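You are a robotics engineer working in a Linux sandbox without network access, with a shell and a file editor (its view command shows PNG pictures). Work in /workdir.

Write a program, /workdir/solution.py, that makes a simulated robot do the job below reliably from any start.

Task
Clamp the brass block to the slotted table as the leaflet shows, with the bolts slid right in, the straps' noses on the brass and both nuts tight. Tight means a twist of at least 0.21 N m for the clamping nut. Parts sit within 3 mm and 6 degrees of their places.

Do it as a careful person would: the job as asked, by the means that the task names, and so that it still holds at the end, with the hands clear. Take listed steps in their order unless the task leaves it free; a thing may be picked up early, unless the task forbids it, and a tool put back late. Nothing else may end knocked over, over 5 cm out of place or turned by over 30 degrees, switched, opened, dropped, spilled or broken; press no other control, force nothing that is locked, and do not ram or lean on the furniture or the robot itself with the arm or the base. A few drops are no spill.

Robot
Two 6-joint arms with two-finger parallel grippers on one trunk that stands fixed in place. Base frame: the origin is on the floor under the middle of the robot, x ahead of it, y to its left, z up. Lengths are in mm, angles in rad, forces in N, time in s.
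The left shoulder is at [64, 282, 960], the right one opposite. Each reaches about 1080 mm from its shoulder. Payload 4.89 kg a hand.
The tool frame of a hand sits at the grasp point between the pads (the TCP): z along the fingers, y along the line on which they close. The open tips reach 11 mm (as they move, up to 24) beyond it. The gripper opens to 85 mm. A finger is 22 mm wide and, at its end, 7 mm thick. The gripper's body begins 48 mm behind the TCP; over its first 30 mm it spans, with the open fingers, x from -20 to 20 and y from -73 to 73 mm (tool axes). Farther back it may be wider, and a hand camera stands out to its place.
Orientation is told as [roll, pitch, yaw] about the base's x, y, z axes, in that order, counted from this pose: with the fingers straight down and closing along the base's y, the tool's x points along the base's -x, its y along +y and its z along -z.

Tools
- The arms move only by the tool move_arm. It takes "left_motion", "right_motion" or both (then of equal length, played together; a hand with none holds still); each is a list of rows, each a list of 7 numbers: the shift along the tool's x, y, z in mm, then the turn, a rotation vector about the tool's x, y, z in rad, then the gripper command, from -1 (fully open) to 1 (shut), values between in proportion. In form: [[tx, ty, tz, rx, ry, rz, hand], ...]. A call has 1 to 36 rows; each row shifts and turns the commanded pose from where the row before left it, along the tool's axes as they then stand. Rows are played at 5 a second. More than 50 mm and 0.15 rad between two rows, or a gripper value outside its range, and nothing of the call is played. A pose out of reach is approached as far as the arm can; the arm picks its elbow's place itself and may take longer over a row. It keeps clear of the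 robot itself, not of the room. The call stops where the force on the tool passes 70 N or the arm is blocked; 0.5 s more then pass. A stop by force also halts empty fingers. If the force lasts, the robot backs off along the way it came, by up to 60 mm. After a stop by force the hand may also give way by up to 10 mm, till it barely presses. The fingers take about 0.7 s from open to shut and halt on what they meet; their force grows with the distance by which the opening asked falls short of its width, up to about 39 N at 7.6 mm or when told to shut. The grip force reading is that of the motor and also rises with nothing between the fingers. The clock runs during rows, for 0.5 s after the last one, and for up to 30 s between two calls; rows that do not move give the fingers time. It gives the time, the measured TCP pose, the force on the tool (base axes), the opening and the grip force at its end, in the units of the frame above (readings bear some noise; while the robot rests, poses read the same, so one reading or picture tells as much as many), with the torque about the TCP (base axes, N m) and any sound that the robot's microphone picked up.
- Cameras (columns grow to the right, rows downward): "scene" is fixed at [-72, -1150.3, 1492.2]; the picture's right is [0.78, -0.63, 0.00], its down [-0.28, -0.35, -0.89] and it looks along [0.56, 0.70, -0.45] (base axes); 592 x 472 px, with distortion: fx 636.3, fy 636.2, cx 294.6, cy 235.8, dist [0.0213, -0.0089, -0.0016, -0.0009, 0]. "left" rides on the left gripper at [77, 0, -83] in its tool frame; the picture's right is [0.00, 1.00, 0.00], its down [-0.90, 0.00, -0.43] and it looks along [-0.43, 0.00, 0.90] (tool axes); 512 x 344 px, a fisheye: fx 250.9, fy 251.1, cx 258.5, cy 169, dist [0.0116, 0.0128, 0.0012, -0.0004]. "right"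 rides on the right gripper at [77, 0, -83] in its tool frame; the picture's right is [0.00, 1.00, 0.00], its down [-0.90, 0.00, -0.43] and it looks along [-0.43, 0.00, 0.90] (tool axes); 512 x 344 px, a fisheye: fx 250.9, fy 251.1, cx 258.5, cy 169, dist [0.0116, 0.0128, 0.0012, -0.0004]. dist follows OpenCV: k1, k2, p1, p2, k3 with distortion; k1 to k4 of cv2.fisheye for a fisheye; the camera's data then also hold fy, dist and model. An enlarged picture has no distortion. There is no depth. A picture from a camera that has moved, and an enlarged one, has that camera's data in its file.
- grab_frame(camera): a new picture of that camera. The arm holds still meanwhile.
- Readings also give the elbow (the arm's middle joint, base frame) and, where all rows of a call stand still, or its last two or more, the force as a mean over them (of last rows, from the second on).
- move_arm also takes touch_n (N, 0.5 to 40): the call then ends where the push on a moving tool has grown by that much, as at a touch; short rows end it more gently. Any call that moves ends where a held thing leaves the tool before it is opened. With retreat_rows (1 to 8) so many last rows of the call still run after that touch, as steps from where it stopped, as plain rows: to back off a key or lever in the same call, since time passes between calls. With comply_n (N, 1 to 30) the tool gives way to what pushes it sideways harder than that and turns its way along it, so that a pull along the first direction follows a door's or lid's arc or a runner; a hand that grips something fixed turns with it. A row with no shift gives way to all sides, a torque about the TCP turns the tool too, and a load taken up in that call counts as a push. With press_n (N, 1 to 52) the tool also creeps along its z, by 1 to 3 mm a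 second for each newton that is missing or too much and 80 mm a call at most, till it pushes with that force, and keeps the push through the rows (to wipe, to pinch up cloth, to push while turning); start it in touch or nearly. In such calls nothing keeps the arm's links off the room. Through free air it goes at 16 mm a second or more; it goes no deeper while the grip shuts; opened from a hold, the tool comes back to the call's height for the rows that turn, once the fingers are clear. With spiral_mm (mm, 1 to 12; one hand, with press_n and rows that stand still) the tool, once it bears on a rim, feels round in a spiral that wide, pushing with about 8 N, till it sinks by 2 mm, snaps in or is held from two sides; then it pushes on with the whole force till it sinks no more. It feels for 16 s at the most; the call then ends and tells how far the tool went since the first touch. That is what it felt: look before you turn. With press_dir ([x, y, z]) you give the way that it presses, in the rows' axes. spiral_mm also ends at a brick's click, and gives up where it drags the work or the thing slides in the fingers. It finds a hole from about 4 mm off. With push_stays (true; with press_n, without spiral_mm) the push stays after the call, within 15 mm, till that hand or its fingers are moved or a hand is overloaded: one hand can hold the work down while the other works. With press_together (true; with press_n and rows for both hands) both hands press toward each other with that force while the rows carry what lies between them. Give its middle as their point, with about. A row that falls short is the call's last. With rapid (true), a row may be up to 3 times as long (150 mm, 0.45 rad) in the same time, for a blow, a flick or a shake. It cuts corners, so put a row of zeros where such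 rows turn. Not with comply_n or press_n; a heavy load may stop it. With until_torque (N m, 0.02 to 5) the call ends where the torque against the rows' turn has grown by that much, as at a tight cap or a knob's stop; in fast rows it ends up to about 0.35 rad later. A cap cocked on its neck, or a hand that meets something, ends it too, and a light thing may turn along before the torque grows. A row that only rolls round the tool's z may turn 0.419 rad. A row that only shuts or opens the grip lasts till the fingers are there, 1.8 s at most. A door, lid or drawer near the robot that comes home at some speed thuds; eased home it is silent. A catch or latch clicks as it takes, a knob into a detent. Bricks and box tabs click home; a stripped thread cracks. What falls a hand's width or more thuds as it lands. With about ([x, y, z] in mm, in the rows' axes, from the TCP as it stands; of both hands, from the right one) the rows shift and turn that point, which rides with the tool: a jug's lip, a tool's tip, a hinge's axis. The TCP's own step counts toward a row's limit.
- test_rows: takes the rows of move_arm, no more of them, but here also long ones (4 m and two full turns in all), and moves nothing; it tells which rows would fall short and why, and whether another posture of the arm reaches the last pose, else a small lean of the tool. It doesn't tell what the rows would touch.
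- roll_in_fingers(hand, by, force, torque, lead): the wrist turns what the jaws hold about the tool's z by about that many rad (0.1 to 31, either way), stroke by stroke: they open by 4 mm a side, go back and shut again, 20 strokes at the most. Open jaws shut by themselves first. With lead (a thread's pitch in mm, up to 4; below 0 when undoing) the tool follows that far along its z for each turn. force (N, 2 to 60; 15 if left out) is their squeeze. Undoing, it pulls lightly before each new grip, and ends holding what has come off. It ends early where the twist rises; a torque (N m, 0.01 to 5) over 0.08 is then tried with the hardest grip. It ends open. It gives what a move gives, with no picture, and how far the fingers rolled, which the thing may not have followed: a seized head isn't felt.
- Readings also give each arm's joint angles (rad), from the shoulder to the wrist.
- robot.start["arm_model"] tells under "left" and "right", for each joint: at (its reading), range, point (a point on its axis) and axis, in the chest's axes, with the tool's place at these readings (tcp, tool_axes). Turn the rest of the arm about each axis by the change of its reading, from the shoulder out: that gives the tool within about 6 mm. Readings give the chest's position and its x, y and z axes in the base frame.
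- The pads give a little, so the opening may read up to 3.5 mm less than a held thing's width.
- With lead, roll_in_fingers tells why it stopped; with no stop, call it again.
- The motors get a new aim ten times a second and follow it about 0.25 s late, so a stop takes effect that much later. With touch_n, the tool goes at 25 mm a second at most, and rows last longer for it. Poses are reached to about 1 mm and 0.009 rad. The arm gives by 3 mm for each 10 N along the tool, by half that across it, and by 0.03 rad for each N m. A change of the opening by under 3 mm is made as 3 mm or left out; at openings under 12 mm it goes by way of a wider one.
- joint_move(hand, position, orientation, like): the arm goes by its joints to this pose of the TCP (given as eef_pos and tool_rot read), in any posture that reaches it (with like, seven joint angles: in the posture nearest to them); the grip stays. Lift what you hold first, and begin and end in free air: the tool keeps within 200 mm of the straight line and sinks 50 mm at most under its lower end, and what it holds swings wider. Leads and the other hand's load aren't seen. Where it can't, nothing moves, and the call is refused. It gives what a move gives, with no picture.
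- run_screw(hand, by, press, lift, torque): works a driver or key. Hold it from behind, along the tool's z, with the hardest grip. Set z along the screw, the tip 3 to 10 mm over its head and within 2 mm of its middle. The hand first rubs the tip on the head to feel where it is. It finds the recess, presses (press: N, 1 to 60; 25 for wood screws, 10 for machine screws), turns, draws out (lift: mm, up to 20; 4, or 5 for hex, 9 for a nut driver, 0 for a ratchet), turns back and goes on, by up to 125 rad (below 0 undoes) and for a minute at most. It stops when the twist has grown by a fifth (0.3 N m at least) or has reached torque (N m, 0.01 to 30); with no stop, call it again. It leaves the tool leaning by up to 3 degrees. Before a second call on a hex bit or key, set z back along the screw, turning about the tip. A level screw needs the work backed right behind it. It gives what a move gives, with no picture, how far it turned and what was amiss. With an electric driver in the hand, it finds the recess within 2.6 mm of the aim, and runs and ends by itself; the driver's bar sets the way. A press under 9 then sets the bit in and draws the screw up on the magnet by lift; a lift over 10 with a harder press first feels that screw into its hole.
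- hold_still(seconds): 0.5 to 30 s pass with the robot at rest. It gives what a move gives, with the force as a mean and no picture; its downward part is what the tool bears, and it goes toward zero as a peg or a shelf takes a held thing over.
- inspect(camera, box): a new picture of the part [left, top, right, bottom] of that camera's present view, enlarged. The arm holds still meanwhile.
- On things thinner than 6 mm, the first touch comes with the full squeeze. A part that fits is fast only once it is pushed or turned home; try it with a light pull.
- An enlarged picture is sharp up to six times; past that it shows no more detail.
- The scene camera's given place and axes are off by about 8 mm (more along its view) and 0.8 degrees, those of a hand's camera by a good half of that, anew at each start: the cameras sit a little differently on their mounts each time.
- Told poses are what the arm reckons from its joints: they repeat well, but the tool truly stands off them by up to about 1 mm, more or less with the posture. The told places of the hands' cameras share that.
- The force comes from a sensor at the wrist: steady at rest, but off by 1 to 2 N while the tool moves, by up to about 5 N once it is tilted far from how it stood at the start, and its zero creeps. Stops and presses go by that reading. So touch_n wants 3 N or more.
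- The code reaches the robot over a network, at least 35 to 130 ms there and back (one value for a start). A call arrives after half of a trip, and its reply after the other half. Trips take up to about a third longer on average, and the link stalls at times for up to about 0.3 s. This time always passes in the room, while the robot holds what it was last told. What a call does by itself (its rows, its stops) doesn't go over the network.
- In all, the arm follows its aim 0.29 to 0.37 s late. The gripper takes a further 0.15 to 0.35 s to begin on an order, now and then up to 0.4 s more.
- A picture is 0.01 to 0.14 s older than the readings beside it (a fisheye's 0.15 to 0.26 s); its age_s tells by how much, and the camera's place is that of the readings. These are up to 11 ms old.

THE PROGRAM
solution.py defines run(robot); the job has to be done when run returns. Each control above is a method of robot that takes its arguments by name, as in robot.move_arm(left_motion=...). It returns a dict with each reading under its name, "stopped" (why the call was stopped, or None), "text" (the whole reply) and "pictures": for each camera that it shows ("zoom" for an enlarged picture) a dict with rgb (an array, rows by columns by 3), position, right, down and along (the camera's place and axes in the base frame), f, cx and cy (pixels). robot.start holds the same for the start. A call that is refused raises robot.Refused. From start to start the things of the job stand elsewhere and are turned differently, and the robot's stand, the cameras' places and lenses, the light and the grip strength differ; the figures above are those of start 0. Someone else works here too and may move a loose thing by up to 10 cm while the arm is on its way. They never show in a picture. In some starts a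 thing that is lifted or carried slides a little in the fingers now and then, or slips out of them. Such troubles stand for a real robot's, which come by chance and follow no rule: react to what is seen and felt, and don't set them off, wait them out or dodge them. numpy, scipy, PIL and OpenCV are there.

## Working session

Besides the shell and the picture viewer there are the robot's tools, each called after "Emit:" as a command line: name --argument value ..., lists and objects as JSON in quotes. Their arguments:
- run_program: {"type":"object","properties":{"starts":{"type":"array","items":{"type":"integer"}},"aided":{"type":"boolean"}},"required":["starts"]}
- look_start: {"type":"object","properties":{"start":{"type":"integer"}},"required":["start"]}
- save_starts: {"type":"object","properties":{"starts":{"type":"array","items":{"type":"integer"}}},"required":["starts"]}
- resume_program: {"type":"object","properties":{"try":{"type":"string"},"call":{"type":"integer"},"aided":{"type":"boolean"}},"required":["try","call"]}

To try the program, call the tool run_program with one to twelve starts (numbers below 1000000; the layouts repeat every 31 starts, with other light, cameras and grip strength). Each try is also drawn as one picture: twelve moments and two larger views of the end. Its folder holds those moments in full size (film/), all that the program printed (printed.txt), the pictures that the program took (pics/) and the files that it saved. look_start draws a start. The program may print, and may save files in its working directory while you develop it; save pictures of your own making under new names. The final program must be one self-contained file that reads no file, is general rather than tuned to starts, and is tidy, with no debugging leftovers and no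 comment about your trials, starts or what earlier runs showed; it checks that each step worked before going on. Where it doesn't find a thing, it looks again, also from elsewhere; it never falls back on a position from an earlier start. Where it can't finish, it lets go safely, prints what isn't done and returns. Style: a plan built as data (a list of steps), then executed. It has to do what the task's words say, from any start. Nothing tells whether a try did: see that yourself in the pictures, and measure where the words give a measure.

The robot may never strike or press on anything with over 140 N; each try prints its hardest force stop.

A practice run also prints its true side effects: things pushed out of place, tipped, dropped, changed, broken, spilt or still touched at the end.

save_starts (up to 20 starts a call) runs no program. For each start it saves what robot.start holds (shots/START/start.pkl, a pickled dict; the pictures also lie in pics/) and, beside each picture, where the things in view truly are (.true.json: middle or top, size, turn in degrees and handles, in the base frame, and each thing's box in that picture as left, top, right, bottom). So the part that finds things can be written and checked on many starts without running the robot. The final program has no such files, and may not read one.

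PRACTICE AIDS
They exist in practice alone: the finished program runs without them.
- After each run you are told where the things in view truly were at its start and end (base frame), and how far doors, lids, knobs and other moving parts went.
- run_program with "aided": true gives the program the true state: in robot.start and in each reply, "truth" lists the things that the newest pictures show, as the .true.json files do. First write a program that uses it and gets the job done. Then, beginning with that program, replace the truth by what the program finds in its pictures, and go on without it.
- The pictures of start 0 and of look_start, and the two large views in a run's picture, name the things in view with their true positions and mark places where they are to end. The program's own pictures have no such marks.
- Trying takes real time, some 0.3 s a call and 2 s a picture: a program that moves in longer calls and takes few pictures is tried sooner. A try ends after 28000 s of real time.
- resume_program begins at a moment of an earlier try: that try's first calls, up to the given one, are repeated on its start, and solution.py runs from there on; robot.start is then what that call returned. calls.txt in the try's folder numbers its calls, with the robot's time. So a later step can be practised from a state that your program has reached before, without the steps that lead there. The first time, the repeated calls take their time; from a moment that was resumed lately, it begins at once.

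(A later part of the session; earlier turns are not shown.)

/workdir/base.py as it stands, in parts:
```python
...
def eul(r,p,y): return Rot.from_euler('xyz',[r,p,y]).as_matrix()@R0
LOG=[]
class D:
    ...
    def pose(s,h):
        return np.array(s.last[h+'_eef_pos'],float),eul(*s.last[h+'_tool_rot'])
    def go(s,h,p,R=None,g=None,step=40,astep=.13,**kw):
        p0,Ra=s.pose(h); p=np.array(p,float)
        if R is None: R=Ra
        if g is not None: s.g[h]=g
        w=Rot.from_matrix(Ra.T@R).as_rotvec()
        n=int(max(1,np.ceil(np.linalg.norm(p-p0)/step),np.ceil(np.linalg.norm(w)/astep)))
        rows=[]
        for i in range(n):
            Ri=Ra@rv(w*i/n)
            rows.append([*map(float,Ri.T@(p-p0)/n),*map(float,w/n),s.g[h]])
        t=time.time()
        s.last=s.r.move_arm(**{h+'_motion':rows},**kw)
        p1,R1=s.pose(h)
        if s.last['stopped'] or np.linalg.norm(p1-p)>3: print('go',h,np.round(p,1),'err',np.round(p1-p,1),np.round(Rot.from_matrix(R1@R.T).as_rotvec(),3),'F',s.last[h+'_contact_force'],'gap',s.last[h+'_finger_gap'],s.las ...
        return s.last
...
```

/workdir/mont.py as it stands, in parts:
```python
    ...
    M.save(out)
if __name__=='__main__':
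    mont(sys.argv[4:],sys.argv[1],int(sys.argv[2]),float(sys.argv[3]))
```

```bash
mkdir -p /workdir/src; cd /workdir; cat > src/00_head.py <<'E'
"""Clamps the brass block to the slotted table, in the order that the leaflet shows.

The parts are found by fitting their outlines to the pictures of the hand cameras. Each one is
fetched (set down and taken afresh where it lies badly or too far away), measured in the fingers,
put in by touch and checked by sight. Lengths are in mm, angles in rad, poses are 4 x 4 matrices.
"""
import itertools
from collections import namedtuple

import cv2
import numpy as np
from scipy.spatial import ConvexHull
from scipy.spatial.transform import Rotation

X, Y, Z = np.eye(3)


class Trouble(Exception):
    """A step did not go as it should."""


# ------------------------------------------------------------------ geometry

def unit(v):
    return v / np.maximum(np.linalg.norm(v, axis=-1, keepdims=True), 1e-12)


def spin(rotvec):
    return Rotation.from_rotvec(rotvec).as_matrix()


def rotvec(R):
    return Rotation.from_matrix(R).as_rotvec()


def pose(R=np.eye(3), p=(0, 0, 0)):
    T = np.eye(4)
    T[:3, :3], T[:3, 3] = R, p
    return T


def inv(T):
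    return pose(T[:3, :3].T, -T[:3, :3].T @ T[:3, 3])


def apply(T, points):
    return np.asarray(points, float) @ T[:3, :3].T + T[:3, 3]


def shifted(T, by):
    return pose(T[:3, :3], T[:3, 3] + by)


def nudged(T, step):
    """T shifted by step[:3] and turned about its own origin by step[3:], both in base axes."""
    return pose(spin(step[3:]) @ T[:3, :3], T[:3, 3] + step[:3])


def offset(A, B):
    """The step that takes A to B."""
    return np.r_[B[:3, 3] - A[:3, 3], rotvec(B[:3, :3] @ A[:3, :3].T)]


def angle(a, b):
    return float(np.arccos(np.clip(unit(a) @ unit(b), -1, 1)))


def aligning(a, b):
    """The least turn that takes direction a to direction b."""
    axis = np.cross(a, b)
    if np.linalg.norm(axis) < 1e-9:
        axis = np.cross(a, X if abs(unit(a)[0]) < 0.9 else Y)
    return spin(unit(axis) * angle(a, b))


def wrapped(a):
    return (a + np.pi) % (2 * np.pi) - np.pi


def heading(v):
    return float(np.arctan2(v[1], v[0]))


def level(a):
    return np.array([np.cos(a), np.sin(a), 0.0])


def box(xs, ys, zs):
    return np.array(list(itertools.product(xs, ys, zs)), float)


def circle(r, z, x=0.0, sides=24):
    a = np.arange(sides) * 2 * np.pi / sides
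    return np.c_[x + r * np.cos(a), r * np.sin(a), np.full(sides, float(z))]


def lathe(profile, x=0.0, sides=24):
    return np.vstack([circle(r, z, x, sides) for r, z in profile])


class Solid:
    """A convex body, given by its corners."""

    def __init__(self, corners):
        self.hull = ConvexHull(corners)
        self.corners = self.hull.points[self.hull.vertices]
        self.planes = np.unique(self.hull.equations.round(5) + 0.0, axis=0)
        self.middle = self.corners.mean(0)
        self.radius = np.linalg.norm(self.corners - self.middle, axis=1).max()

    def edges(self):
        hull = self.hull
        for i, neighbours in enumerate(hull.neighbors):
            for j in neighbours:
                n, m = hull.equations[i, :3], hull.equations[j, :3]
                if j > i and n @ m < 0.99999:
                    a, b = np.intersect1d(hull.simplices[i], hull.simplices[j])
                    yield hull.points[a], hull.points[b], n, m

    def outside(self, points):
        """How far outside the points are, at least; below 0 inside."""
        return (points @ self.planes[:, :3].T + self.planes[:, 3]).max(-1)

    def hides(self, points, eye, margin):
        """Which points the body, grown by margin, hides from the eye."""
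        ray = eye - points
        length = np.linalg.norm(ray, axis=1)
        ray = ray / length[:, None]
        hidden = np.zeros(len(points), bool)
        near = np.linalg.norm(np.cross(self.middle - points, ray), axis=1) < self.radius + 2 * abs(margin)
        if near.any():
            rate = ray[near] @ self.planes[:, :3].T
            rate[np.abs(rate) < 1e-9] = 1e-9
            t = (margin - self.planes[:, 3] - points[near] @ self.planes[:, :3].T) / rate
            enter = np.where(rate < 0, t, 0.3).max(1)
            leave = np.where(rate > 0, t, np.inf).min(1)
            hidden[near] = (np.maximum(enter, 0.3) < leave) & (enter < length[near])
        return hidden


class Shape:
    """A body made of convex solids, with points along the edges that show in pictures.

    An edge is (end, end, normal, normal); it shows where one of its two faces does, and on a
    rounded surface only as the outline.
    """

    def __init__(self, solids, edges, spacing):
        self.solids = solids
        self.corners = np.vstack([s.corners for s in solids])
        self.middle = (self.corners.min(0) + self.corners.max(0)) / 2
        self.radius = np.linalg.norm(self.corners - self.middle, axis=1).max()
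        rows = []
        for a, b, n, m in edges:
            a, b = np.asarray(a, float), np.asarray(b, float)
            count = max(1, round(np.linalg.norm(b - a) / spacing))
            rows += [np.r_[a + (b - a) * (k + 0.5) / count, unit(b - a), n, m] for k in range(count)]
        rows = np.array(rows).reshape(-1, 4, 3)
        self.points, self.tangents, self.first, self.second = rows.transpose(1, 0, 2)
        bend = (self.first * self.second).sum(1)
        self.rounded = (bend > 0.85) & (bend < 0.99999)

    def hides(self, points, eye, margin):
        return np.any([s.hides(points, eye, margin) for s in self.solids], axis=0)

    def showing(self, eye):
        """Indices of the edge points that show to an eye given in the shape's own frame."""
        ray = unit(eye - self.points)
        a, b = (self.first * ray).sum(1), (self.second * ray).sum(1)
        facing = np.where(self.rounded, a * b < 0, np.maximum(a, b) > 0.06)
        index = np.flatnonzero(facing & (np.abs((self.tangents * ray).sum(1)) < 0.97))
        return index[~self.hides(self.points[index], eye, -0.12)]

    def outside(self, points):
        return np.min([s.outside(points) for s in self.solids], axis=0)


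def drawn(corners, normal=Z, closed=True):
    """The edges of a figure that lies in one face."""
    pairs = list(zip(corners, list(corners[1:]) + [corners[0]]))
    return [(a, b, normal, normal) for a, b in (pairs if closed else pairs[:-1])]


def oblong(x0, x1, y0, y1, z):
    return [(x0, y0, z), (x1, y0, z), (x1, y1, z), (x0, y1, z)]


def edges_of(*solids):
    return [edge for solid in solids for edge in solid.edges()]


E
cat > src/20_vision.py <<'E'
# ------------------------------------------------------------------ fitting outlines to pictures

Fit = namedtuple("Fit", "T score")
Matches = namedtuple("Matches", "points normals pixels weights")


class View:
    """An undistorted picture, its camera's pose and the bodies that may stand in the way."""

    def __init__(self, picture, T, screens=()):
        self.rgb = np.asarray(picture["rgb"], np.float32)
        self.f = picture["f"]
        self.centre = np.array([picture["cx"], picture["cy"]])
        self.T = T
        self.screens = list(screens)
        self.smoothed = {}

    @property
    def eye(self):
        return self.T[:3, 3]

    def project(self, points):
        local = (points - self.eye) @ self.T[:3, :3]
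        return self.f * local[..., :2] / np.maximum(local[..., 2:], 1.0) + self.centre

    def rays(self, pixels):
        flat = (np.asarray(pixels, float) - self.centre) / self.f
        return np.concatenate([flat, np.ones_like(flat[..., :1])], -1) @ self.T[:3, :3].T

    def at_height(self, pixels, z):
        rays = self.rays(pixels)
        return self.eye + rays * (z - self.eye[2]) / rays[..., 2:]

    def scale(self, point):
        """Pixels to the mm at that point."""
        return self.f / max((point - self.eye) @ self.T[:3, 2], 1.0)

    def blurred(self, sigma):
        if sigma not in self.smoothed:
            self.smoothed[sigma] = cv2.GaussianBlur(self.rgb, (0, 0), sigma)
        return self.smoothed[sigma]

    def colours(self, pixels, sigma=1.0):
        grid = np.asarray(pixels, np.float32)
        flat = grid.reshape(-1, grid.shape[-2], 2)
        found = cv2.remap(self.blurred(sigma), flat, None, cv2.INTER_LINEAR, borderMode=cv2.BORDER_REPLICATE)
        return found.reshape(grid.shape[:-1] + (3,))

    def sees(self, points, screens=()):
        pixels = self.project(points)
        clear = ((pixels > 4) & (pixels < np.array(self.rgb.shape[1::-1]) - 5)).all(1)
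        for shape, T in self.screens + list(screens):
            if clear.any():
                back = inv(T)
                clear[clear] = ~shape.hides(apply(back, points[clear]), apply(back, self.eye), 0.7)
        return clear

    def outline(self, shape, T, screens=()):
        """The shape's edge points that show here: their places, pixels and normals in the picture."""
        index = shape.showing(apply(inv(T), self.eye))
        points = apply(T, shape.points[index])
        clear = self.sees(points, screens)
        points, tangents = points[clear], shape.tangents[index[clear]] @ T[:3, :3].T
        pixels = self.project(points)
        along = unit(self.project(points + 0.1 * tangents) - pixels)
        return points, pixels, np.c_[-along[:, 1], along[:, 0]]

    def contrast(self, pixels, normals, steps, sigma):
        """How sharply the colour changes across the edge, at steps along its normal; 1 is plain to see."""
        along = np.c_[normals[:, 1], -normals[:, 0]]
        line = pixels[:, None] + steps[None, :, None] * normals[:, None]
        profile = np.mean([self.colours(line + k * sigma * along[:, None], sigma) for k in (-2, 0, 2)], axis=0)
        slope = np.linalg.norm(np.gradient(profile, steps, axis=1), axis=2) * np.hypot(sigma, 0.8)
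        return slope / (1.6 + 0.02 * profile.mean(2).min(1, keepdims=True))

    def match(self, shape, T, reach, screens=()):
        """For each edge point the picture's likeliest edge within reach (mm) of it."""
        points, pixels, normals = self.outline(shape, T, screens)
        if len(points) < 4:
            return None
        span = max(reach * self.scale(points.mean(0)), 2.5)
        sigma = 1.0 if span < 9 else 2.0
        steps = np.linspace(-span, span, 2 * int(np.ceil(span / (0.7 * sigma))) + 1)
        contrast = self.contrast(pixels, normals, steps, sigma)
        before, here, after = contrast[:, :-2], contrast[:, 1:-1], contrast[:, 2:]
        merit = np.where((here >= before) & (here > after), here / (here + 2.5), 0)
        best = (merit * np.exp(-1.2 * (steps[1:-1] / span) ** 2)).argmax(1)
        each = np.arange(len(points)), best
        fine = 0.5 * (before - after)[each] / np.minimum((before - 2 * here + after)[each], -1e-6)
        shift = steps[best + 1] + np.clip(fine, -0.5, 0.5) * (steps[1] - steps[0])
        weights = np.where(merit[each] > 0, here[each] ** 2 / (here[each] ** 2 + 2.0), 0)
        return Matches(points, normals, pixels + shift[:, None] * normals, weights)

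    def misfit(self, points, found):
        """How far (mm) each point lies off its edge, and the direction in which moving it helps."""
        local = (points - self.eye) @ self.T[:3, :3]
        gradient = np.c_[found.normals, -(found.normals * local[:, :2]).sum(1) / local[:, 2]]
        size = np.linalg.norm(gradient, axis=1)
        miss = ((found.pixels - self.project(points)) * found.normals).sum(1) * local[:, 2] / self.f
        return miss / size, gradient / size[:, None] @ self.T[:3, :3].T


def agreement(shape, T, views, screens=()):
    """The share of the shape's outline that the pictures confirm."""
    good = total = 0.0
    for view in views:
        found = view.match(shape, T, 1.2, screens)
        if found:
            miss, _ = view.misfit(found.points, found)
            slack = 0.3 + 0.7 / view.scale(T[:3, 3])
            good += (found.weights * np.exp(-(miss / slack) ** 2)).sum()
            total += len(miss)
    return good / (total + 5)


def refine(shape, T, views, reaches=(3, 2, 1.2, 0.8), prior=None, screens=()):
    """Moves the shape till its edges lie on those of the pictures.

    prior is (pose, axes, spreads): where it is believed to be, and how surely along and about these axes.
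    """
    believed, axes, spreads = prior or (T, np.eye(3), (20, 20, 20, 0.5, 0.5, 0.5))
    stiffness = np.kron(np.eye(2), axes.T) / np.array(spreads, float)[:, None]
    for reach in reaches:
        back = inv(T)
        matched = [(view, view.match(shape, T, reach, screens)) for view in views]
        matched = [(view, found, apply(back, found.points)) for view, found in matched if found]
        for width in (1.0, 0.5, 0.3):
            H = stiffness.T @ stiffness
            b = H @ offset(T, believed)
            for view, found, own in matched:
                points = apply(T, own)
                miss, gradient = view.misfit(points, found)
                J = np.c_[gradient, np.cross(points - T[:3, 3], gradient)]
                noise = 0.25 + 0.15 * reach + 0.5 / view.scale(T[:3, 3])
                weights = found.weights / (1 + (miss / (width * reach)) ** 2) ** 2 / noise ** 2
                H, b = H + J.T @ (J * weights[:, None]), b + J.T @ (weights * miss)
            T = nudged(T, np.linalg.solve(H, b))
    return Fit(T, agreement(shape, T, views, screens))


E
cat > geomfit.py <<'E'
import pickle,sys
exec(open('src/00_head.py').read()); exec(open('src/20_vision.py').read())
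from scipy.spatial import cKDTree
R0=np.diag([-1.,1,-1])
def table(d):
    L,W,H,pk,pw,dp,sw,se,lip,m0,m1,v0,v1,px,pr,ph=[d[k] for k in 'L W H pk pw dp sw se lip m0 m1 v0 v1 px pr ph'.split()]
    solids=[Solid(box((-L,L),(-W,W),(-H,-dp))),Solid(box((-se,se),(-W,W),(-H,0)))]
    edges=[]
    for s in (1,-1):
        solids+=[Solid(box((-L,L),(s*pw,s*W),(-H,0))),Solid(box((-pk,pk),(s*sw,s*W),(-lip,0)))]
        pin=Solid(lathe([(pr,0),(pr,ph-d['pc']),(pr-d['pc'],ph)],s*px,16)); solids.append(pin); edges+=edges_of(pin)
        edges+=drawn([(s*L,W,0),(s*L,pw,0),(s*pk,pw,0),(s*pk,sw,0),(s*se,sw,0),(s*se,-sw,0),(s*pk,-sw,0),(s*pk,-pw,0),(s*L,-pw,0),(s*L,-W,0),(-s*L,-W,0)],closed=False)
        edges+=[((s*L,-pw,-dp),(s*L,pw,-dp),Z,Z)]
        edges+=[((-L,s*W,-H),(L,s*W,-H),s*Y,s*Y)]
        for t in (1,-1):
            edges+=drawn(oblong(s*m0,s*m1,t*v0,t*v1,0))
            edges+=[((s*se,t*sw,-lip),(s*pk,t*sw,-lip),-t*Y,-t*Y),((s*pk,t*pw,-dp),(s*L,t*pw,-dp),Z,Z)]
    return Shape(solids,edges,2.07)
def plate(d):
    L,W,B,H=d['L'],d['W'],d['B'],d['H']
    body=Solid(box((-L,L),(-W,W),(0,H)))
    solids=[Solid(box((-L,L),(-W,W),(0,B)))]
    for s in (1,-1):
        solids+=[Solid(box((s*d['il'],s*L),(-W,W),(0,d['ih']))),Solid(box((-L,L),(s*d['iw'],s*W),(0,d['ih'])))]
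    e=edges_of(body)+drawn(oblong(-d['il'],d['il'],-d['iw'],d['iw'],B))
    for s in (1,-1): e+=drawn(circle(d['r'],B,s*d['px'],16))
    return Shape(solids,e,1.57)
def brass(d):
    s=Solid(box((-d['L'],d['L']),(-d['W'],d['W']),(-d['H'],d['H']))); return Shape([s],edges_of(s),1.57)
def heel(d):
    s=Solid(box((-d['L'],d['L']),(-d['W'],d['W']),(0,d['H'])));t=Solid(box((-d['tl'],d['tl']),(-d['tw'],d['tw']),(-d['th'],0)))
    return Shape([s,t],edges_of(s,t),1.07)
def strap(d):
    s=Solid(np.vstack([box((-d['tail'],d['sh']),(-d['W'],d['W']),(0,d['H'])),box((d['nose'],),(-d['nw'],d['nw']),(0,d['nh']))]))
    return Shape([s],edges_of(s)+drawn(circle(d['r'],d['H'])),1.37)
def nut(d):
    s=Solid(lathe([(d['R']-d['c'],-d['H']),(d['R'],d['c']-d['H']),(d['R'],d['H']-d['c']),(d['R']-d['c'],d['H'])],sides=48))
    return Shape([s],edges_of(s)+drawn(circle(d['r'],d['H'])),1.37)
def bolt(d):
    s=Solid(np.vstack([box((-d['a'],d['a']),(-d['W'],d['W']),(0,d['H'])),box((-d['L'],d['L']),(-d['b'],d['b']),(d['h0'],d['h1']))]))
    t=Solid(lathe([(d['r'],d['H']),(d['r'],d['T']-d['c']),(d['tr'],d['T'])]))
    return Shape([s,t],edges_of(s,t),1.07)
MOUNT=pose(np.array([[0,1,0],[-.9028,0,-.43],[-.43,0,.9028]]).T,(76.8,0,-82.8)); MOUNT[:3,:3]=Rotation.from_matrix(MOUNT[:3,:3]).as_matrix()
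def fingers(g):
    tip=np.interp(g,[0,17,30.5,42.4,51.3,64.5,85.3],[24.1,24.2,23.6,22.4,20.9,17.8,11])
    ss=[Solid(box((-20,20),(-45,45),(-120,-48)))]
    for s in (1,-1): ss+=[Solid(box((-12,12),(s*(g/2-1),s*(g/2+15)),(tip-40,tip+1))),Solid(np.vstack([box((-18,18),(s*(g/2-1),s*(g/2+34)),(tip-37,tip-55)),box((-20,20),(s*5,s*76),(-90,))]))]
    return Shape(ss,[],1)
def tool(h,st): return pose(Rotation.from_euler('xyz',st[h+'_tool_rot']).as_matrix()@R0,st[h+'_eef_pos'])
def camT(h,p,st,mode):
    if mode=='tool': return tool(h,st)@MOUNT
    return pose(Rotation.from_matrix(np.array([p['right'],p['down'],p['along']]).T).as_matrix(),p['position'])
def overlay(v,sh,T,im=None,col=(0,255,0)):
    im=v.rgb.astype(np.uint8).copy() if im is None else im
    for p in v.outline(sh,T)[1]: im[int(round(p[1])),int(round(p[0]))]=col
    return im
def bundle(groups,C,reaches,fitC=True,nuis=(.3,.001),fitd=True):
    # groups: dict(build,d,T,views(with .told,.dev),fixed)
    for reach in reaches:
        n=6; 
        for g in groups:
            g['i']=n; g['keys']=[k for k in g['d'] if fitd and k not in g['fixed']]; n+=6+len(g['keys'])
            for v in g['views']: v.i=n; n+=6
        H=np.eye(n)*1e-6;b=np.zeros(n)
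        H[:6,:6]+=np.diag([1/25]*3+[1e4]*3)*(1 if fitC else 1e9)
        for g in groups:
            sh=g['build'](g['d']); tr=cKDTree(sh.points); D=[]
            for k in g['keys']:
                s2=g['build']({**g['d'],k:g['d'][k]+.003}); dist,j=cKDTree(s2.points).query(sh.points); dd=(s2.points[j]-sh.points)/.003; dd[dist>.01]=0; D.append(dd)
            i=g['i']; nk=len(D); H[i+6:i+6+nk,i+6:i+6+nk]+=np.eye(nk)*2
            H[i:i+6,i:i+6]+=np.diag([.01,.01,.01,1,1,100])
            for v in g['views']:
                v.T=nudged(v.told,v.dev)@C
                w6=np.array([nuis[0]**-2]*3+[nuis[1]**-2]*3); H[v.i:v.i+6,v.i:v.i+6]+=np.diag(w6); b[v.i:v.i+6]-=w6*v.dev
                m=v.match(sh,g['T'],reach)
                if not m: continue
                miss,gr=v.misfit(m.points,m); j=tr.query(apply(inv(g['T']),m.points))[1]
                J=np.zeros((len(miss),n)); Rc=v.T[:3,:3]; cr=np.cross(m.points-v.eye,gr)
                J[:,:3]=-gr@Rc;J[:,3:6]=-cr@Rc; J[:,v.i:v.i+3]=-gr;J[:,v.i+3:v.i+6]=-cr
                J[:,i:i+3]=gr;J[:,i+3:i+6]=np.cross(m.points-g['T'][:3,3],gr)
                for q,dd in enumerate(D): J[:,i+6+q]=((dd[j]@g['T'][:3,:3].T)*gr).sum(1)
                w=m.weights/(1+(miss/(.5*reach))**2)**2/.3**2
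                H+=J.T@(J*w[:,None]);b+=J.T@(w*miss); v.res=np.median(np.abs(miss[m.weights>.5])) if (m.weights>.5).any() else 9
        x=np.linalg.solve(H,b); C=C@pose(spin(x[3:6]),x[:3])
        for g in groups:
            i=g['i'];g['T']=nudged(g['T'],x[i:i+6])
            for q,k in enumerate(g['keys']): g['d'][k]+=x[i+6+q]
            for v in g['views']: v.dev=v.dev+x[v.i:v.i+6]; v.T=nudged(v.told,v.dev)@C
    return C
def mk(L,mode):
    out=[]
    for h,p,st,P in L:
        v=View(p,camT(h,p,st,mode),[(fingers(st[h+'_finger_gap']),tool(h,st))]); v.told=v.T.copy(); v.dev=np.zeros(6); out.append(v)
    return out
def rz(a): return spin(Z*np.radians(a))
if __name__=='__main__':
    np.set_printoptions(precision=2,suppress=True,linewidth=200)
    L=pickle.load(open('runs/005_start0/log.pkl','rb'))
    for mode in ('cam','tool'):
        g=dict(build=table,d=dict(L=127,W=50,H=26,pk=97,pw=13,dp=13,sw=5.5,se=38,lip=4,m0=71,m1=91,v0=17.5,v1=22.5,px=24,pr=3,ph=8,pc=1.3),T=pose(rz(-87),(800,-187,806)),views=mk(L[:14],mode),fixed=['L','W'])
        C=bundle([g],np.eye(4),[10,8,8,6,5,4,3],nuis=(.1,.0003),fitd=False)
        C=bundle([g],C,[3,3,2,2,2,1.5,1.5,1,1,1,.8,.8])
        print(mode,'C',C[:3,3],np.degrees(rotvec(C[:3,:3])),'T',g['T'][:3,3],np.degrees(rotvec(g['T'][:3,:3])));print({k:round(float(v),2) for k,v in g['d'].items()})
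        print(np.array([np.r_[v.dev[:3],v.dev[3:]*1000,v.res] for v in g['views']]).T)
    ims=[overlay(g['views'][i],table(g['d']),g['T']) for i in (4,9,10,13)]
    cv2.imwrite('tmp/m.png',cv2.resize(np.vstack([np.hstack(ims[:2]),np.hstack(ims[2:])])[...,::-1],None,fx=1.3,fy=1.3))
E
time python3 geomfit.py
```

```text
cam C [-1.31  0.9  -0.6 ] [0.15 0.06 0.01] T [ 800.47 -186.66  805.4 ] [  0.18  -0.12 -87.3 ]
{'L': 127.0, 'W': 50.0, 'H': 25.29, 'pk': 97.16, 'pw': 12.93, 'dp': 11.72, 'sw': 5.42, 'se': 39.16, 'lip': -0.0, 'm0': 72.09, 'm1': 92.2, 'v0': 18.52, 'v1': 23.55, 'px': 24.05, 'pr': 2.96, 'ph': 8.01, 'pc': 1.38}
[[ 0.19 -0.28  0.09  0.12  0.26 -0.05 -0.01 -0.13  0.2  -0.08  0.07 -0.2  -0.06 -0.1 ]
 [-0.1   0.02  0.19 -0.14  0.13 -0.02  0.09  0.04 -0.16 -0.   -0.11 -0.08  0.11  0.03]
 [ 0.06 -0.12  0.31 -0.03  0.04 -0.04  0.14 -0.34  0.22  0.04  0.08 -0.23  0.03 -0.16]
 [ 0.04  0.15 -0.61  0.22 -0.16 -0.07 -0.28  0.41 -0.79  0.13  0.66 -0.07  0.61 -0.01]
 [ 0.2  -0.4   0.5  -0.45  1.24 -0.37 -0.3  -0.65  0.56 -0.23  0.44  0.22 -0.41  0.46]
 [ 0.28  0.18  0.05  0.93 -0.06  0.06 -0.56  0.03  0.19 -0.09 -0.83 -0.39 -0.07  0.04]
 [ 0.05  0.07  0.06  0.06  0.06  0.04  0.04  0.03  0.05  0.03  0.06  0.03  0.05  0.02]]
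tool C [-1.29  0.9  -0.7 ] [ 0.13  0.08 -0.06] T [ 800.06 -187.17  805.76] [  0.15  -0.15 -87.28]
{'L': 127.0, 'W': 50.0, 'H': 25.27, 'pk': 97.16, 'pw': 12.94, 'dp': 11.72, 'sw': 5.42, 'se': 39.16, 'lip': -0.0, 'm0': 72.09, 'm1': 92.2, 'v0': 18.52, 'v1': 23.56, 'px': 24.05, 'pr': 2.96, 'ph': 8.0, 'pc': 1.37}
[[ 0.08 -0.07  0.03 -0.14  0.27 -0.13  0.1  -0.04  0.12 -0.14  0.05 -0.01 -0.06 -0.08]
 [-0.06  0.02  0.06 -0.14 -0.05  0.04  0.07  0.05 -0.18 -0.11 -0.03  0.17  0.23 -0.07]
 [ 0.03 -0.14  0.21  0.23  0.12  0.15 -0.12 -0.32  0.16 -0.01  0.05 -0.35  0.05 -0.06]
 [ 0.02  0.56 -1.23  0.93 -0.68  0.07 -0.55  0.31 -0.78 -0.18  0.81  0.45  0.85  0.17]
 [ 0.18 -0.87  0.39  0.08  1.45 -0.16 -0.58 -0.56  0.27 -0.06  0.41 -0.15 -0.17  0.25]
 [-0.73  0.42  0.64  0.66 -0.26 -0.08 -0.47  0.68  0.74  0.06 -0.6  -0.5  -0.28 -0.36]
 [ 0.05  0.07  0.05  0.06  0.07  0.04  0.04  0.03  0.05  0.03  0.06  0.04  0.06  0.02]]
real	0m12.476s
user	0m17.942s
sys	0m0.386s
```

View /workdir/tmp/m.png

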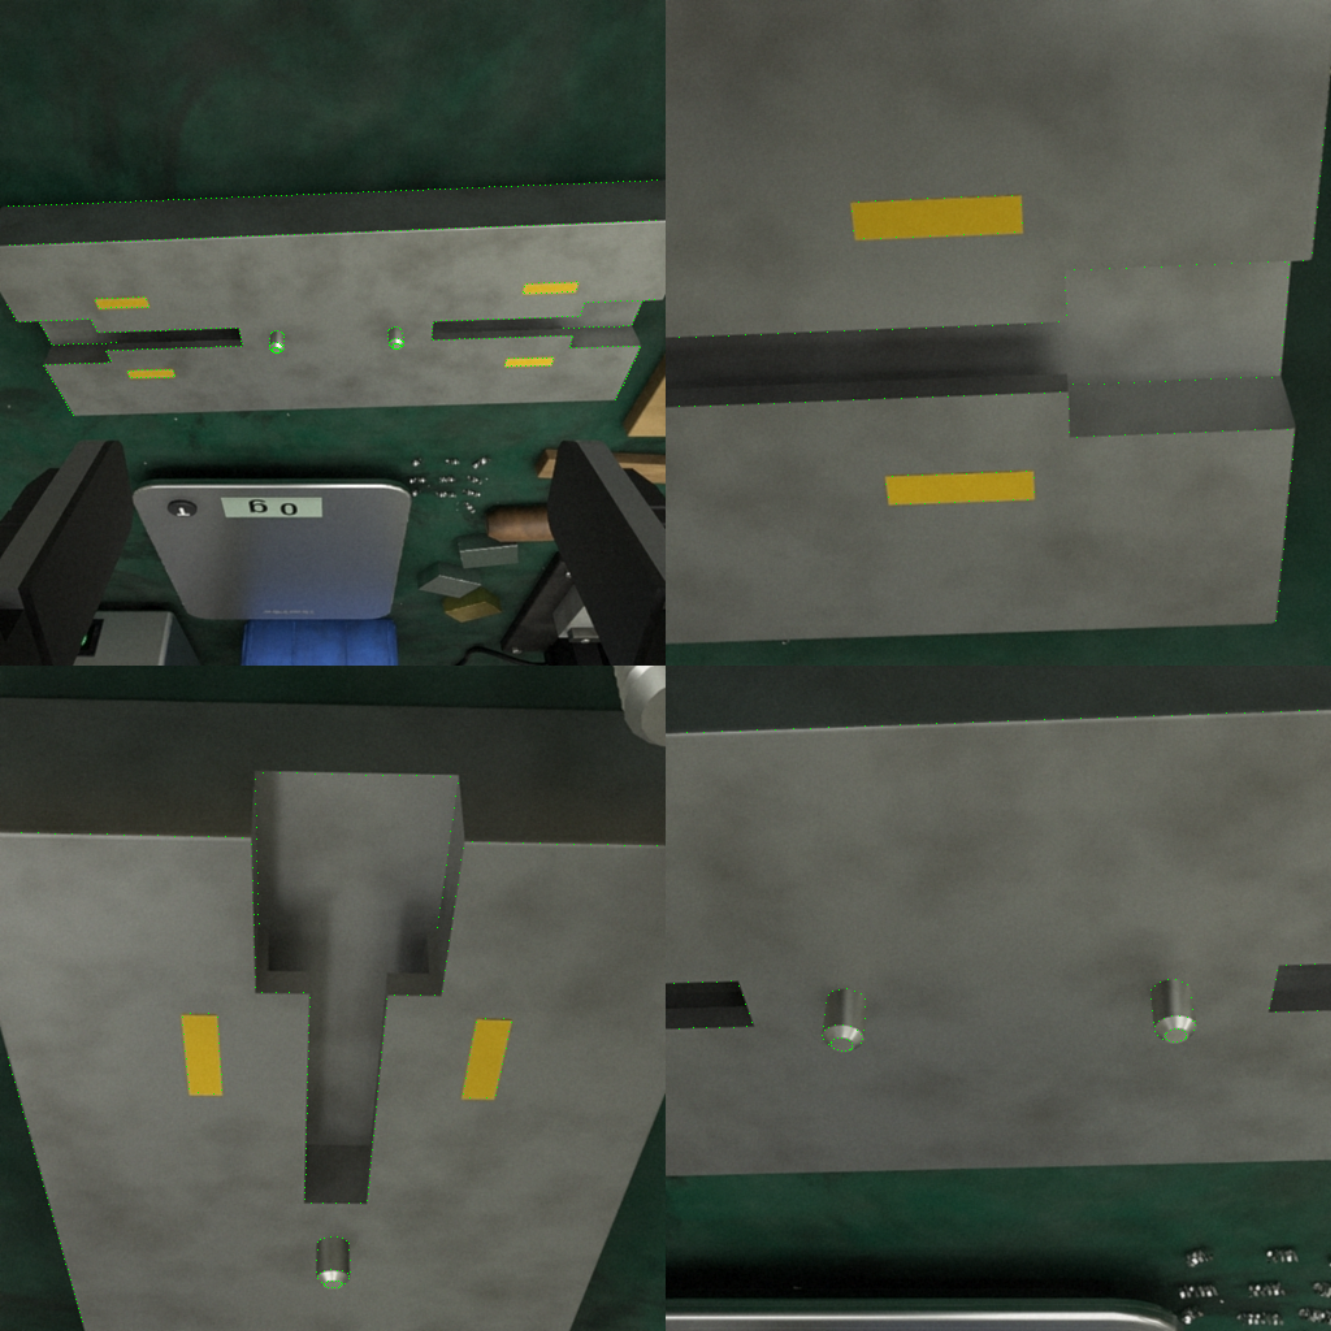

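```bash
cd /workdir
cat > gf2.py <<'E'
from geomfit import *
np.set_printoptions(precision=2,suppress=True,linewidth=200)
L=pickle.load(open('runs/005_start0/log.pkl','rb'))[14:38]
V=mk(L,'tool')
G=[dict(build=plate,d=dict(L=38,W=27,B=11,H=15,il=32.6,iw=22.6,ih=13.5,r=3.4,px=24),T=pose(rz(127),(797,267,789)),fixed=['ih']),
dict(build=strap,d=dict(tail=38,sh=14,nose=29,W=12,H=10,nw=7,nh=5,r=4.6),T=pose(rz(-90),(772,165.5,789)),fixed=[]),
dict(build=nut,d=dict(R=14.3,c=1,H=6.5,r=4.3),T=pose(rz(0),(692,110,786.5)),fixed=[]),
dict(build=heel,d=dict(L=10,W=15,H=25,tl=9,tw=5,th=4),T=pose(rz(-90),(866,15,794)),fixed=[]),
dict(build=bolt,d=dict(a=8,W=10.5,H=7,L=11,b=8.5,h0=0,h1=5,r=4,T=59,c=1.5,tr=2.7),T=pose(rz(-90),(807,81,789)),fixed=['h0']),
dict(build=brass,d=dict(L=32,W=22,H=7),T=pose(spin([0,-.21,0]),(704,296,794)),fixed=['L'])]
for i,g in enumerate(G): g['views']=V[4*i:4*i+4]
C=bundle([G[0],G[1],G[3],G[5]],np.eye(4),[7,7,6,5,4,3,2],nuis=(.1,.0003),fitd=False)
C=bundle(G,C,[3,2,2],nuis=(.1,.0003),fitd=False)
C=bundle(G,C,[2,2,1.5,1.5,1,1,1,.8,.8,.6,.6])
print('C',C[:3,3],np.degrees(rotvec(C[:3,:3])))
for g in G: print(g['build'].__name__,g['T'][:3,3],np.degrees(g['T'][:2,2]),np.degrees(heading(g['T'][:3,0])).round(1),{k:round(float(v),2) for k,v in g['d'].items()},np.array([v.res for v in g['views']]))
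def ov(k,i):
    g=G[k];v=g['views'][i];sh=g['build'](g['d']);c=v.project(apply(g['T'],sh.middle)[None])[0];r=int(min(250,sh.radius*v.scale(g['T'][:3,3])*1.05))
    im=overlay(v,sh,g['T']); return cv2.resize(cv2.getRectSubPix(im,(2*r,2*r),(float(c[0]),float(c[1]))),(520,520),interpolation=cv2.INTER_CUBIC)
ims=[ov(*a) for a in ((0,1),(1,1),(3,2),(4,0),(4,2),(2,1))]
cv2.imwrite('tmp/m.png',np.vstack([np.hstack(ims[:3]),np.hstack(ims[3:])])[...,::-1])
E
time python3 gf2.py
```

```text
C [ 3.41 -1.94 -8.6 ] [ 0.52  0.07 -0.59]
plate [798.01 269.4  785.91] [-0.38 -0.26] 127.2 {'L': 38.13, 'W': 27.76, 'B': 11.4, 'H': 15.33, 'il': 33.15, 'iw': 23.01, 'ih': 13.5, 'r': 2.74, 'px': 25.09} [0.03 0.05 0.06 0.09]
strap [772.14 165.48 789.5 ] [0.2  0.28] -90.1 {'tail': 38.36, 'sh': 14.53, 'nose': 29.2, 'W': 12.02, 'H': 9.79, 'nw': 8.13, 'nh': 3.84, 'r': 4.48} [0.02 0.04 0.03 0.02]
nut [691.92 109.79 787.47] [-0.77  2.51] 11.1 {'R': 14.53, 'c': 0.04, 'H': 5.68, 'r': 4.45} [0.08 0.13 0.12 0.08]
heel [866.36  14.95 794.66] [0.14 0.48] -90.3 {'L': 9.95, 'W': 14.98, 'H': 24.76, 'tl': 7.74, 'tw': 5.19, 'th': 6.06} [0.05 0.05 0.06 0.06]
bolt [806.47  81.46 789.38] [0.14 0.16] -90.1 {'a': 8.12, 'W': 10.83, 'H': 7.61, 'L': 11.14, 'b': 8.8, 'h0': 0.0, 'h1': 6.01, 'r': 3.97, 'T': 59.63, 'c': 1.5, 'tr': 3.02} [0.03 0.03 0.03 0.02]
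brass [703.99 296.1  793.91] [-11.67   0.57] 0.2 {'L': 32.0, 'W': 21.87, 'H': 6.84} [0.09 0.05 0.06 0.08]
real	0m7.338s
user	0m12.684s
sys	0m0.252s
```

View /workdir/tmp/m.png

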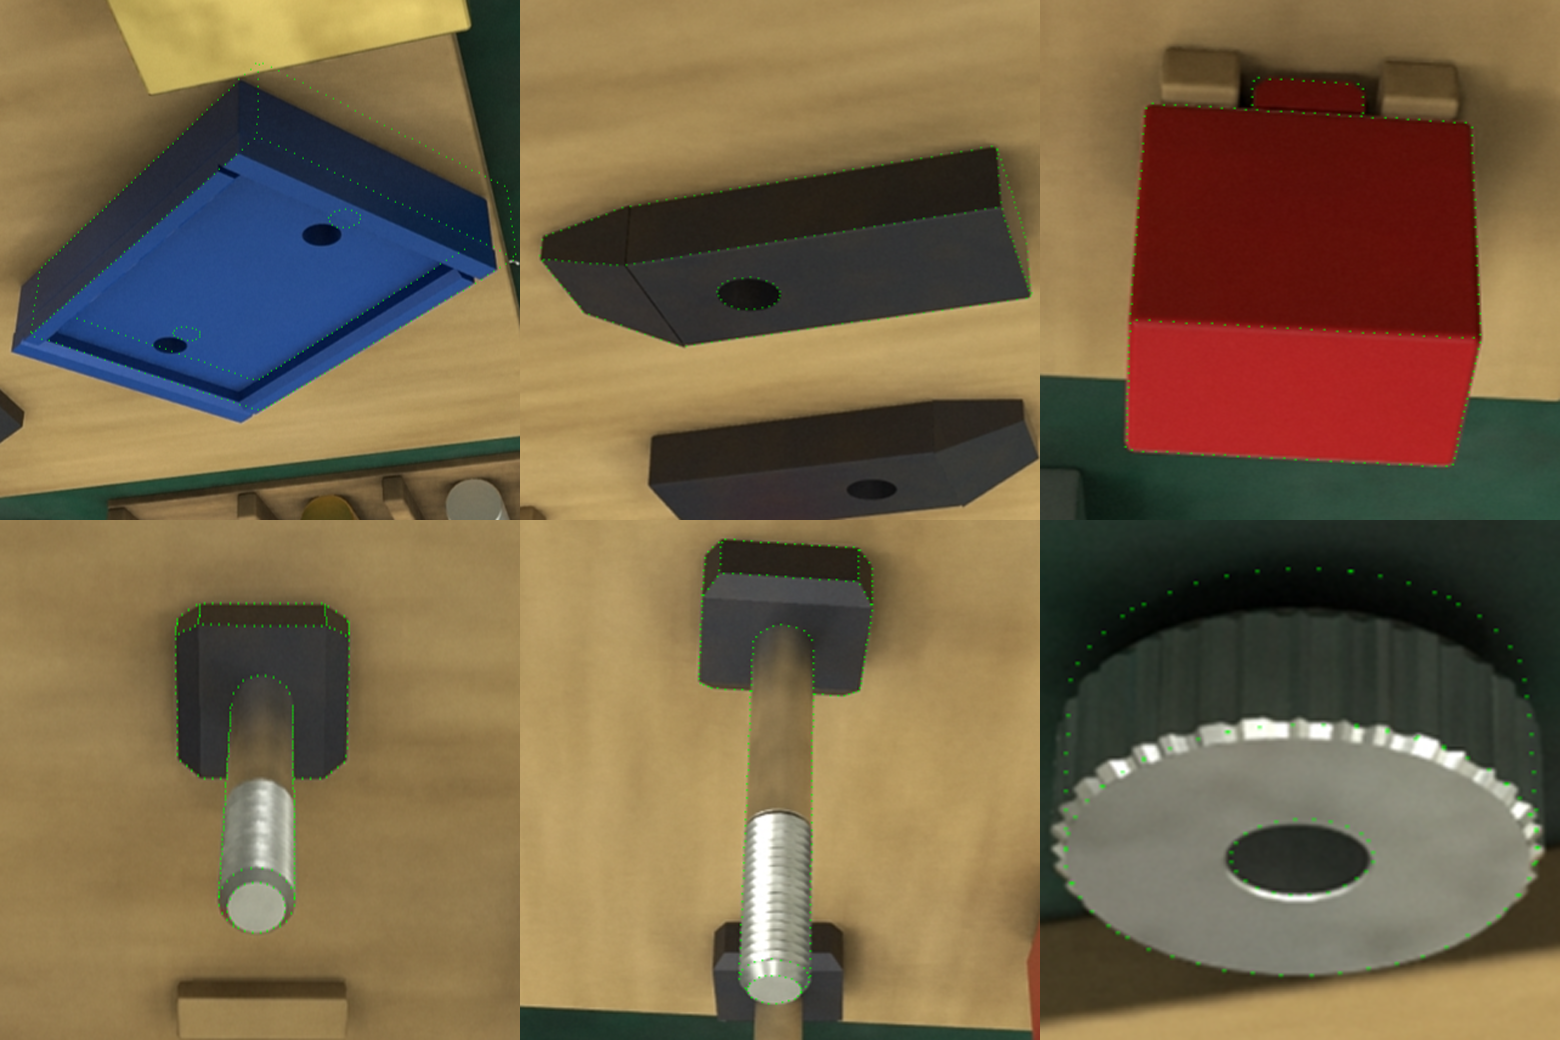

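```bash
cd /workdir; sed -i 's/(bend > 0.85)/(bend > 0.95)/' src/00_head.py; sed -i 's/s\*px,16))/s*px,24))/' geomfit.py
python3 - <<'E'
s=open('gf2.py').read()
s=s.replace("bundle([G[0],G[1],G[3],G[5]],np.eye(4),[7,7,6,5,4,3,2]","bundle([G[1],G[3],G[5]],pose(spin(np.radians([.52,.07,-.59])),(3.41,-1.94,-8.6)),[2,2]")
s=s.replace("dict(R=14.3,c=1,H=6.5,r=4.3),T=pose(rz(0),(692,110,786.5))","dict(R=14.4,c=1,H=5,r=4.3),T=pose(rz(0),(692,110,788))")
s=s.replace("[3,2,2],nuis","[2,1.5],nuis").replace("[2,2,1.5,1.5,1,1,1,.8,.8,.6,.6]","[1.5,1,1,1,.8,.8,.6,.6,.6]")
s=s.replace("((0,1),(1,1),(3,2),(4,0),(4,2),(2,1))","((0,1),(0,0),(2,1))").replace("np.vstack([np.hstack(ims[:3]),np.hstack(ims[3:])])","np.hstack(ims)")
s=s.replace("a=8,W=10.5,H=7,L=11,b=8.5,h0=0,h1=5","a=8,W=10.7,H=7.5,L=11,b=8.7,h0=0,h1=6").replace("nw=7,nh=5","nw=8,nh=4").replace("tl=9,tw=5,th=4),","tl=8,tw=5,th=4),").replace("(866,15,794)),fixed=[]","(866,15,794)),fixed=['th']")
open('gf2.py','w').write(s)
E
python3 gf2.py
cp base.py solution.py; cat >> solution.py <<'E'
import pickle
def run(robot):
    d=D(robot)
    def shot(h,b):
        o=robot.inspect(camera=h,box=b)
        LOG.append((h,dict(o['pictures']['zoom']),{k:v for k,v in d.last.items() if k.startswith(h)},o.get('truth')))
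    for h,ys in (('right',(-330,-130)),('left',(20,240))):
        for y in ys:
            d.go(h,[800,y,1040],eul(0,0,0)); d.last=robot.hold_still(seconds=.5)
            shot(h,[98,0,418,230])
            shot(h,[148,30,368,200])
        if h=='right': d.go(h,[600,-330,1100],eul(0,0,0))
    pickle.dump(LOG,open('log.pkl','wb'))
E
sed -i 's/d.go(h,\[800,y,1040\]/d.go(h,[730,y,1050]/' solution.py
```

```text
C [ 3.81 -2.17 -8.61] [ 0.55  0.12 -0.34]
plate [797.24 266.73 789.08] [0.03 0.04] 126.8 {'L': 38.49, 'W': 27.35, 'B': 10.75, 'H': 14.79, 'il': 32.95, 'iw': 22.82, 'ih': 13.5, 'r': 3.37, 'px': 24.3} [0.02 0.01 0.01 0.03]
strap [772.36 165.99 789.09] [0.07 0.14] -90.3 {'tail': 38.39, 'sh': 14.35, 'nose': 29.26, 'W': 12.02, 'H': 9.83, 'nw': 8.16, 'nh': 3.83, 'r': 4.48} [0.02 0.04 0.02 0.02]
nut [692.14 110.24 788.48] [ 0.15 -0.09] 5.3 {'R': 15.09, 'c': 0.69, 'H': 4.52, 'r': 4.48} [0.08 0.07 0.06 0.1 ]
heel [866.58  15.44 794.26] [0.06 0.3 ] -90.5 {'L': 9.97, 'W': 15.0, 'H': 24.76, 'tl': 8.13, 'tw': 5.23, 'th': 4.0} [0.05 0.05 0.05 0.05]
bolt [806.72  81.98 788.97] [0.02 0.01] -90.3 {'a': 8.11, 'W': 10.84, 'H': 7.61, 'L': 11.15, 'b': 8.8, 'h0': 0.0, 'h1': 6.02, 'r': 3.98, 'T': 59.7, 'c': 1.48, 'tr': 3.02} [0.02 0.02 0.02 0.02]
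brass [704.16 296.6  793.6 ] [-11.8    0.42] -0.0 {'L': 32.0, 'W': 21.89, 'H': 6.84} [0.09 0.04 0.07 0.08]
```

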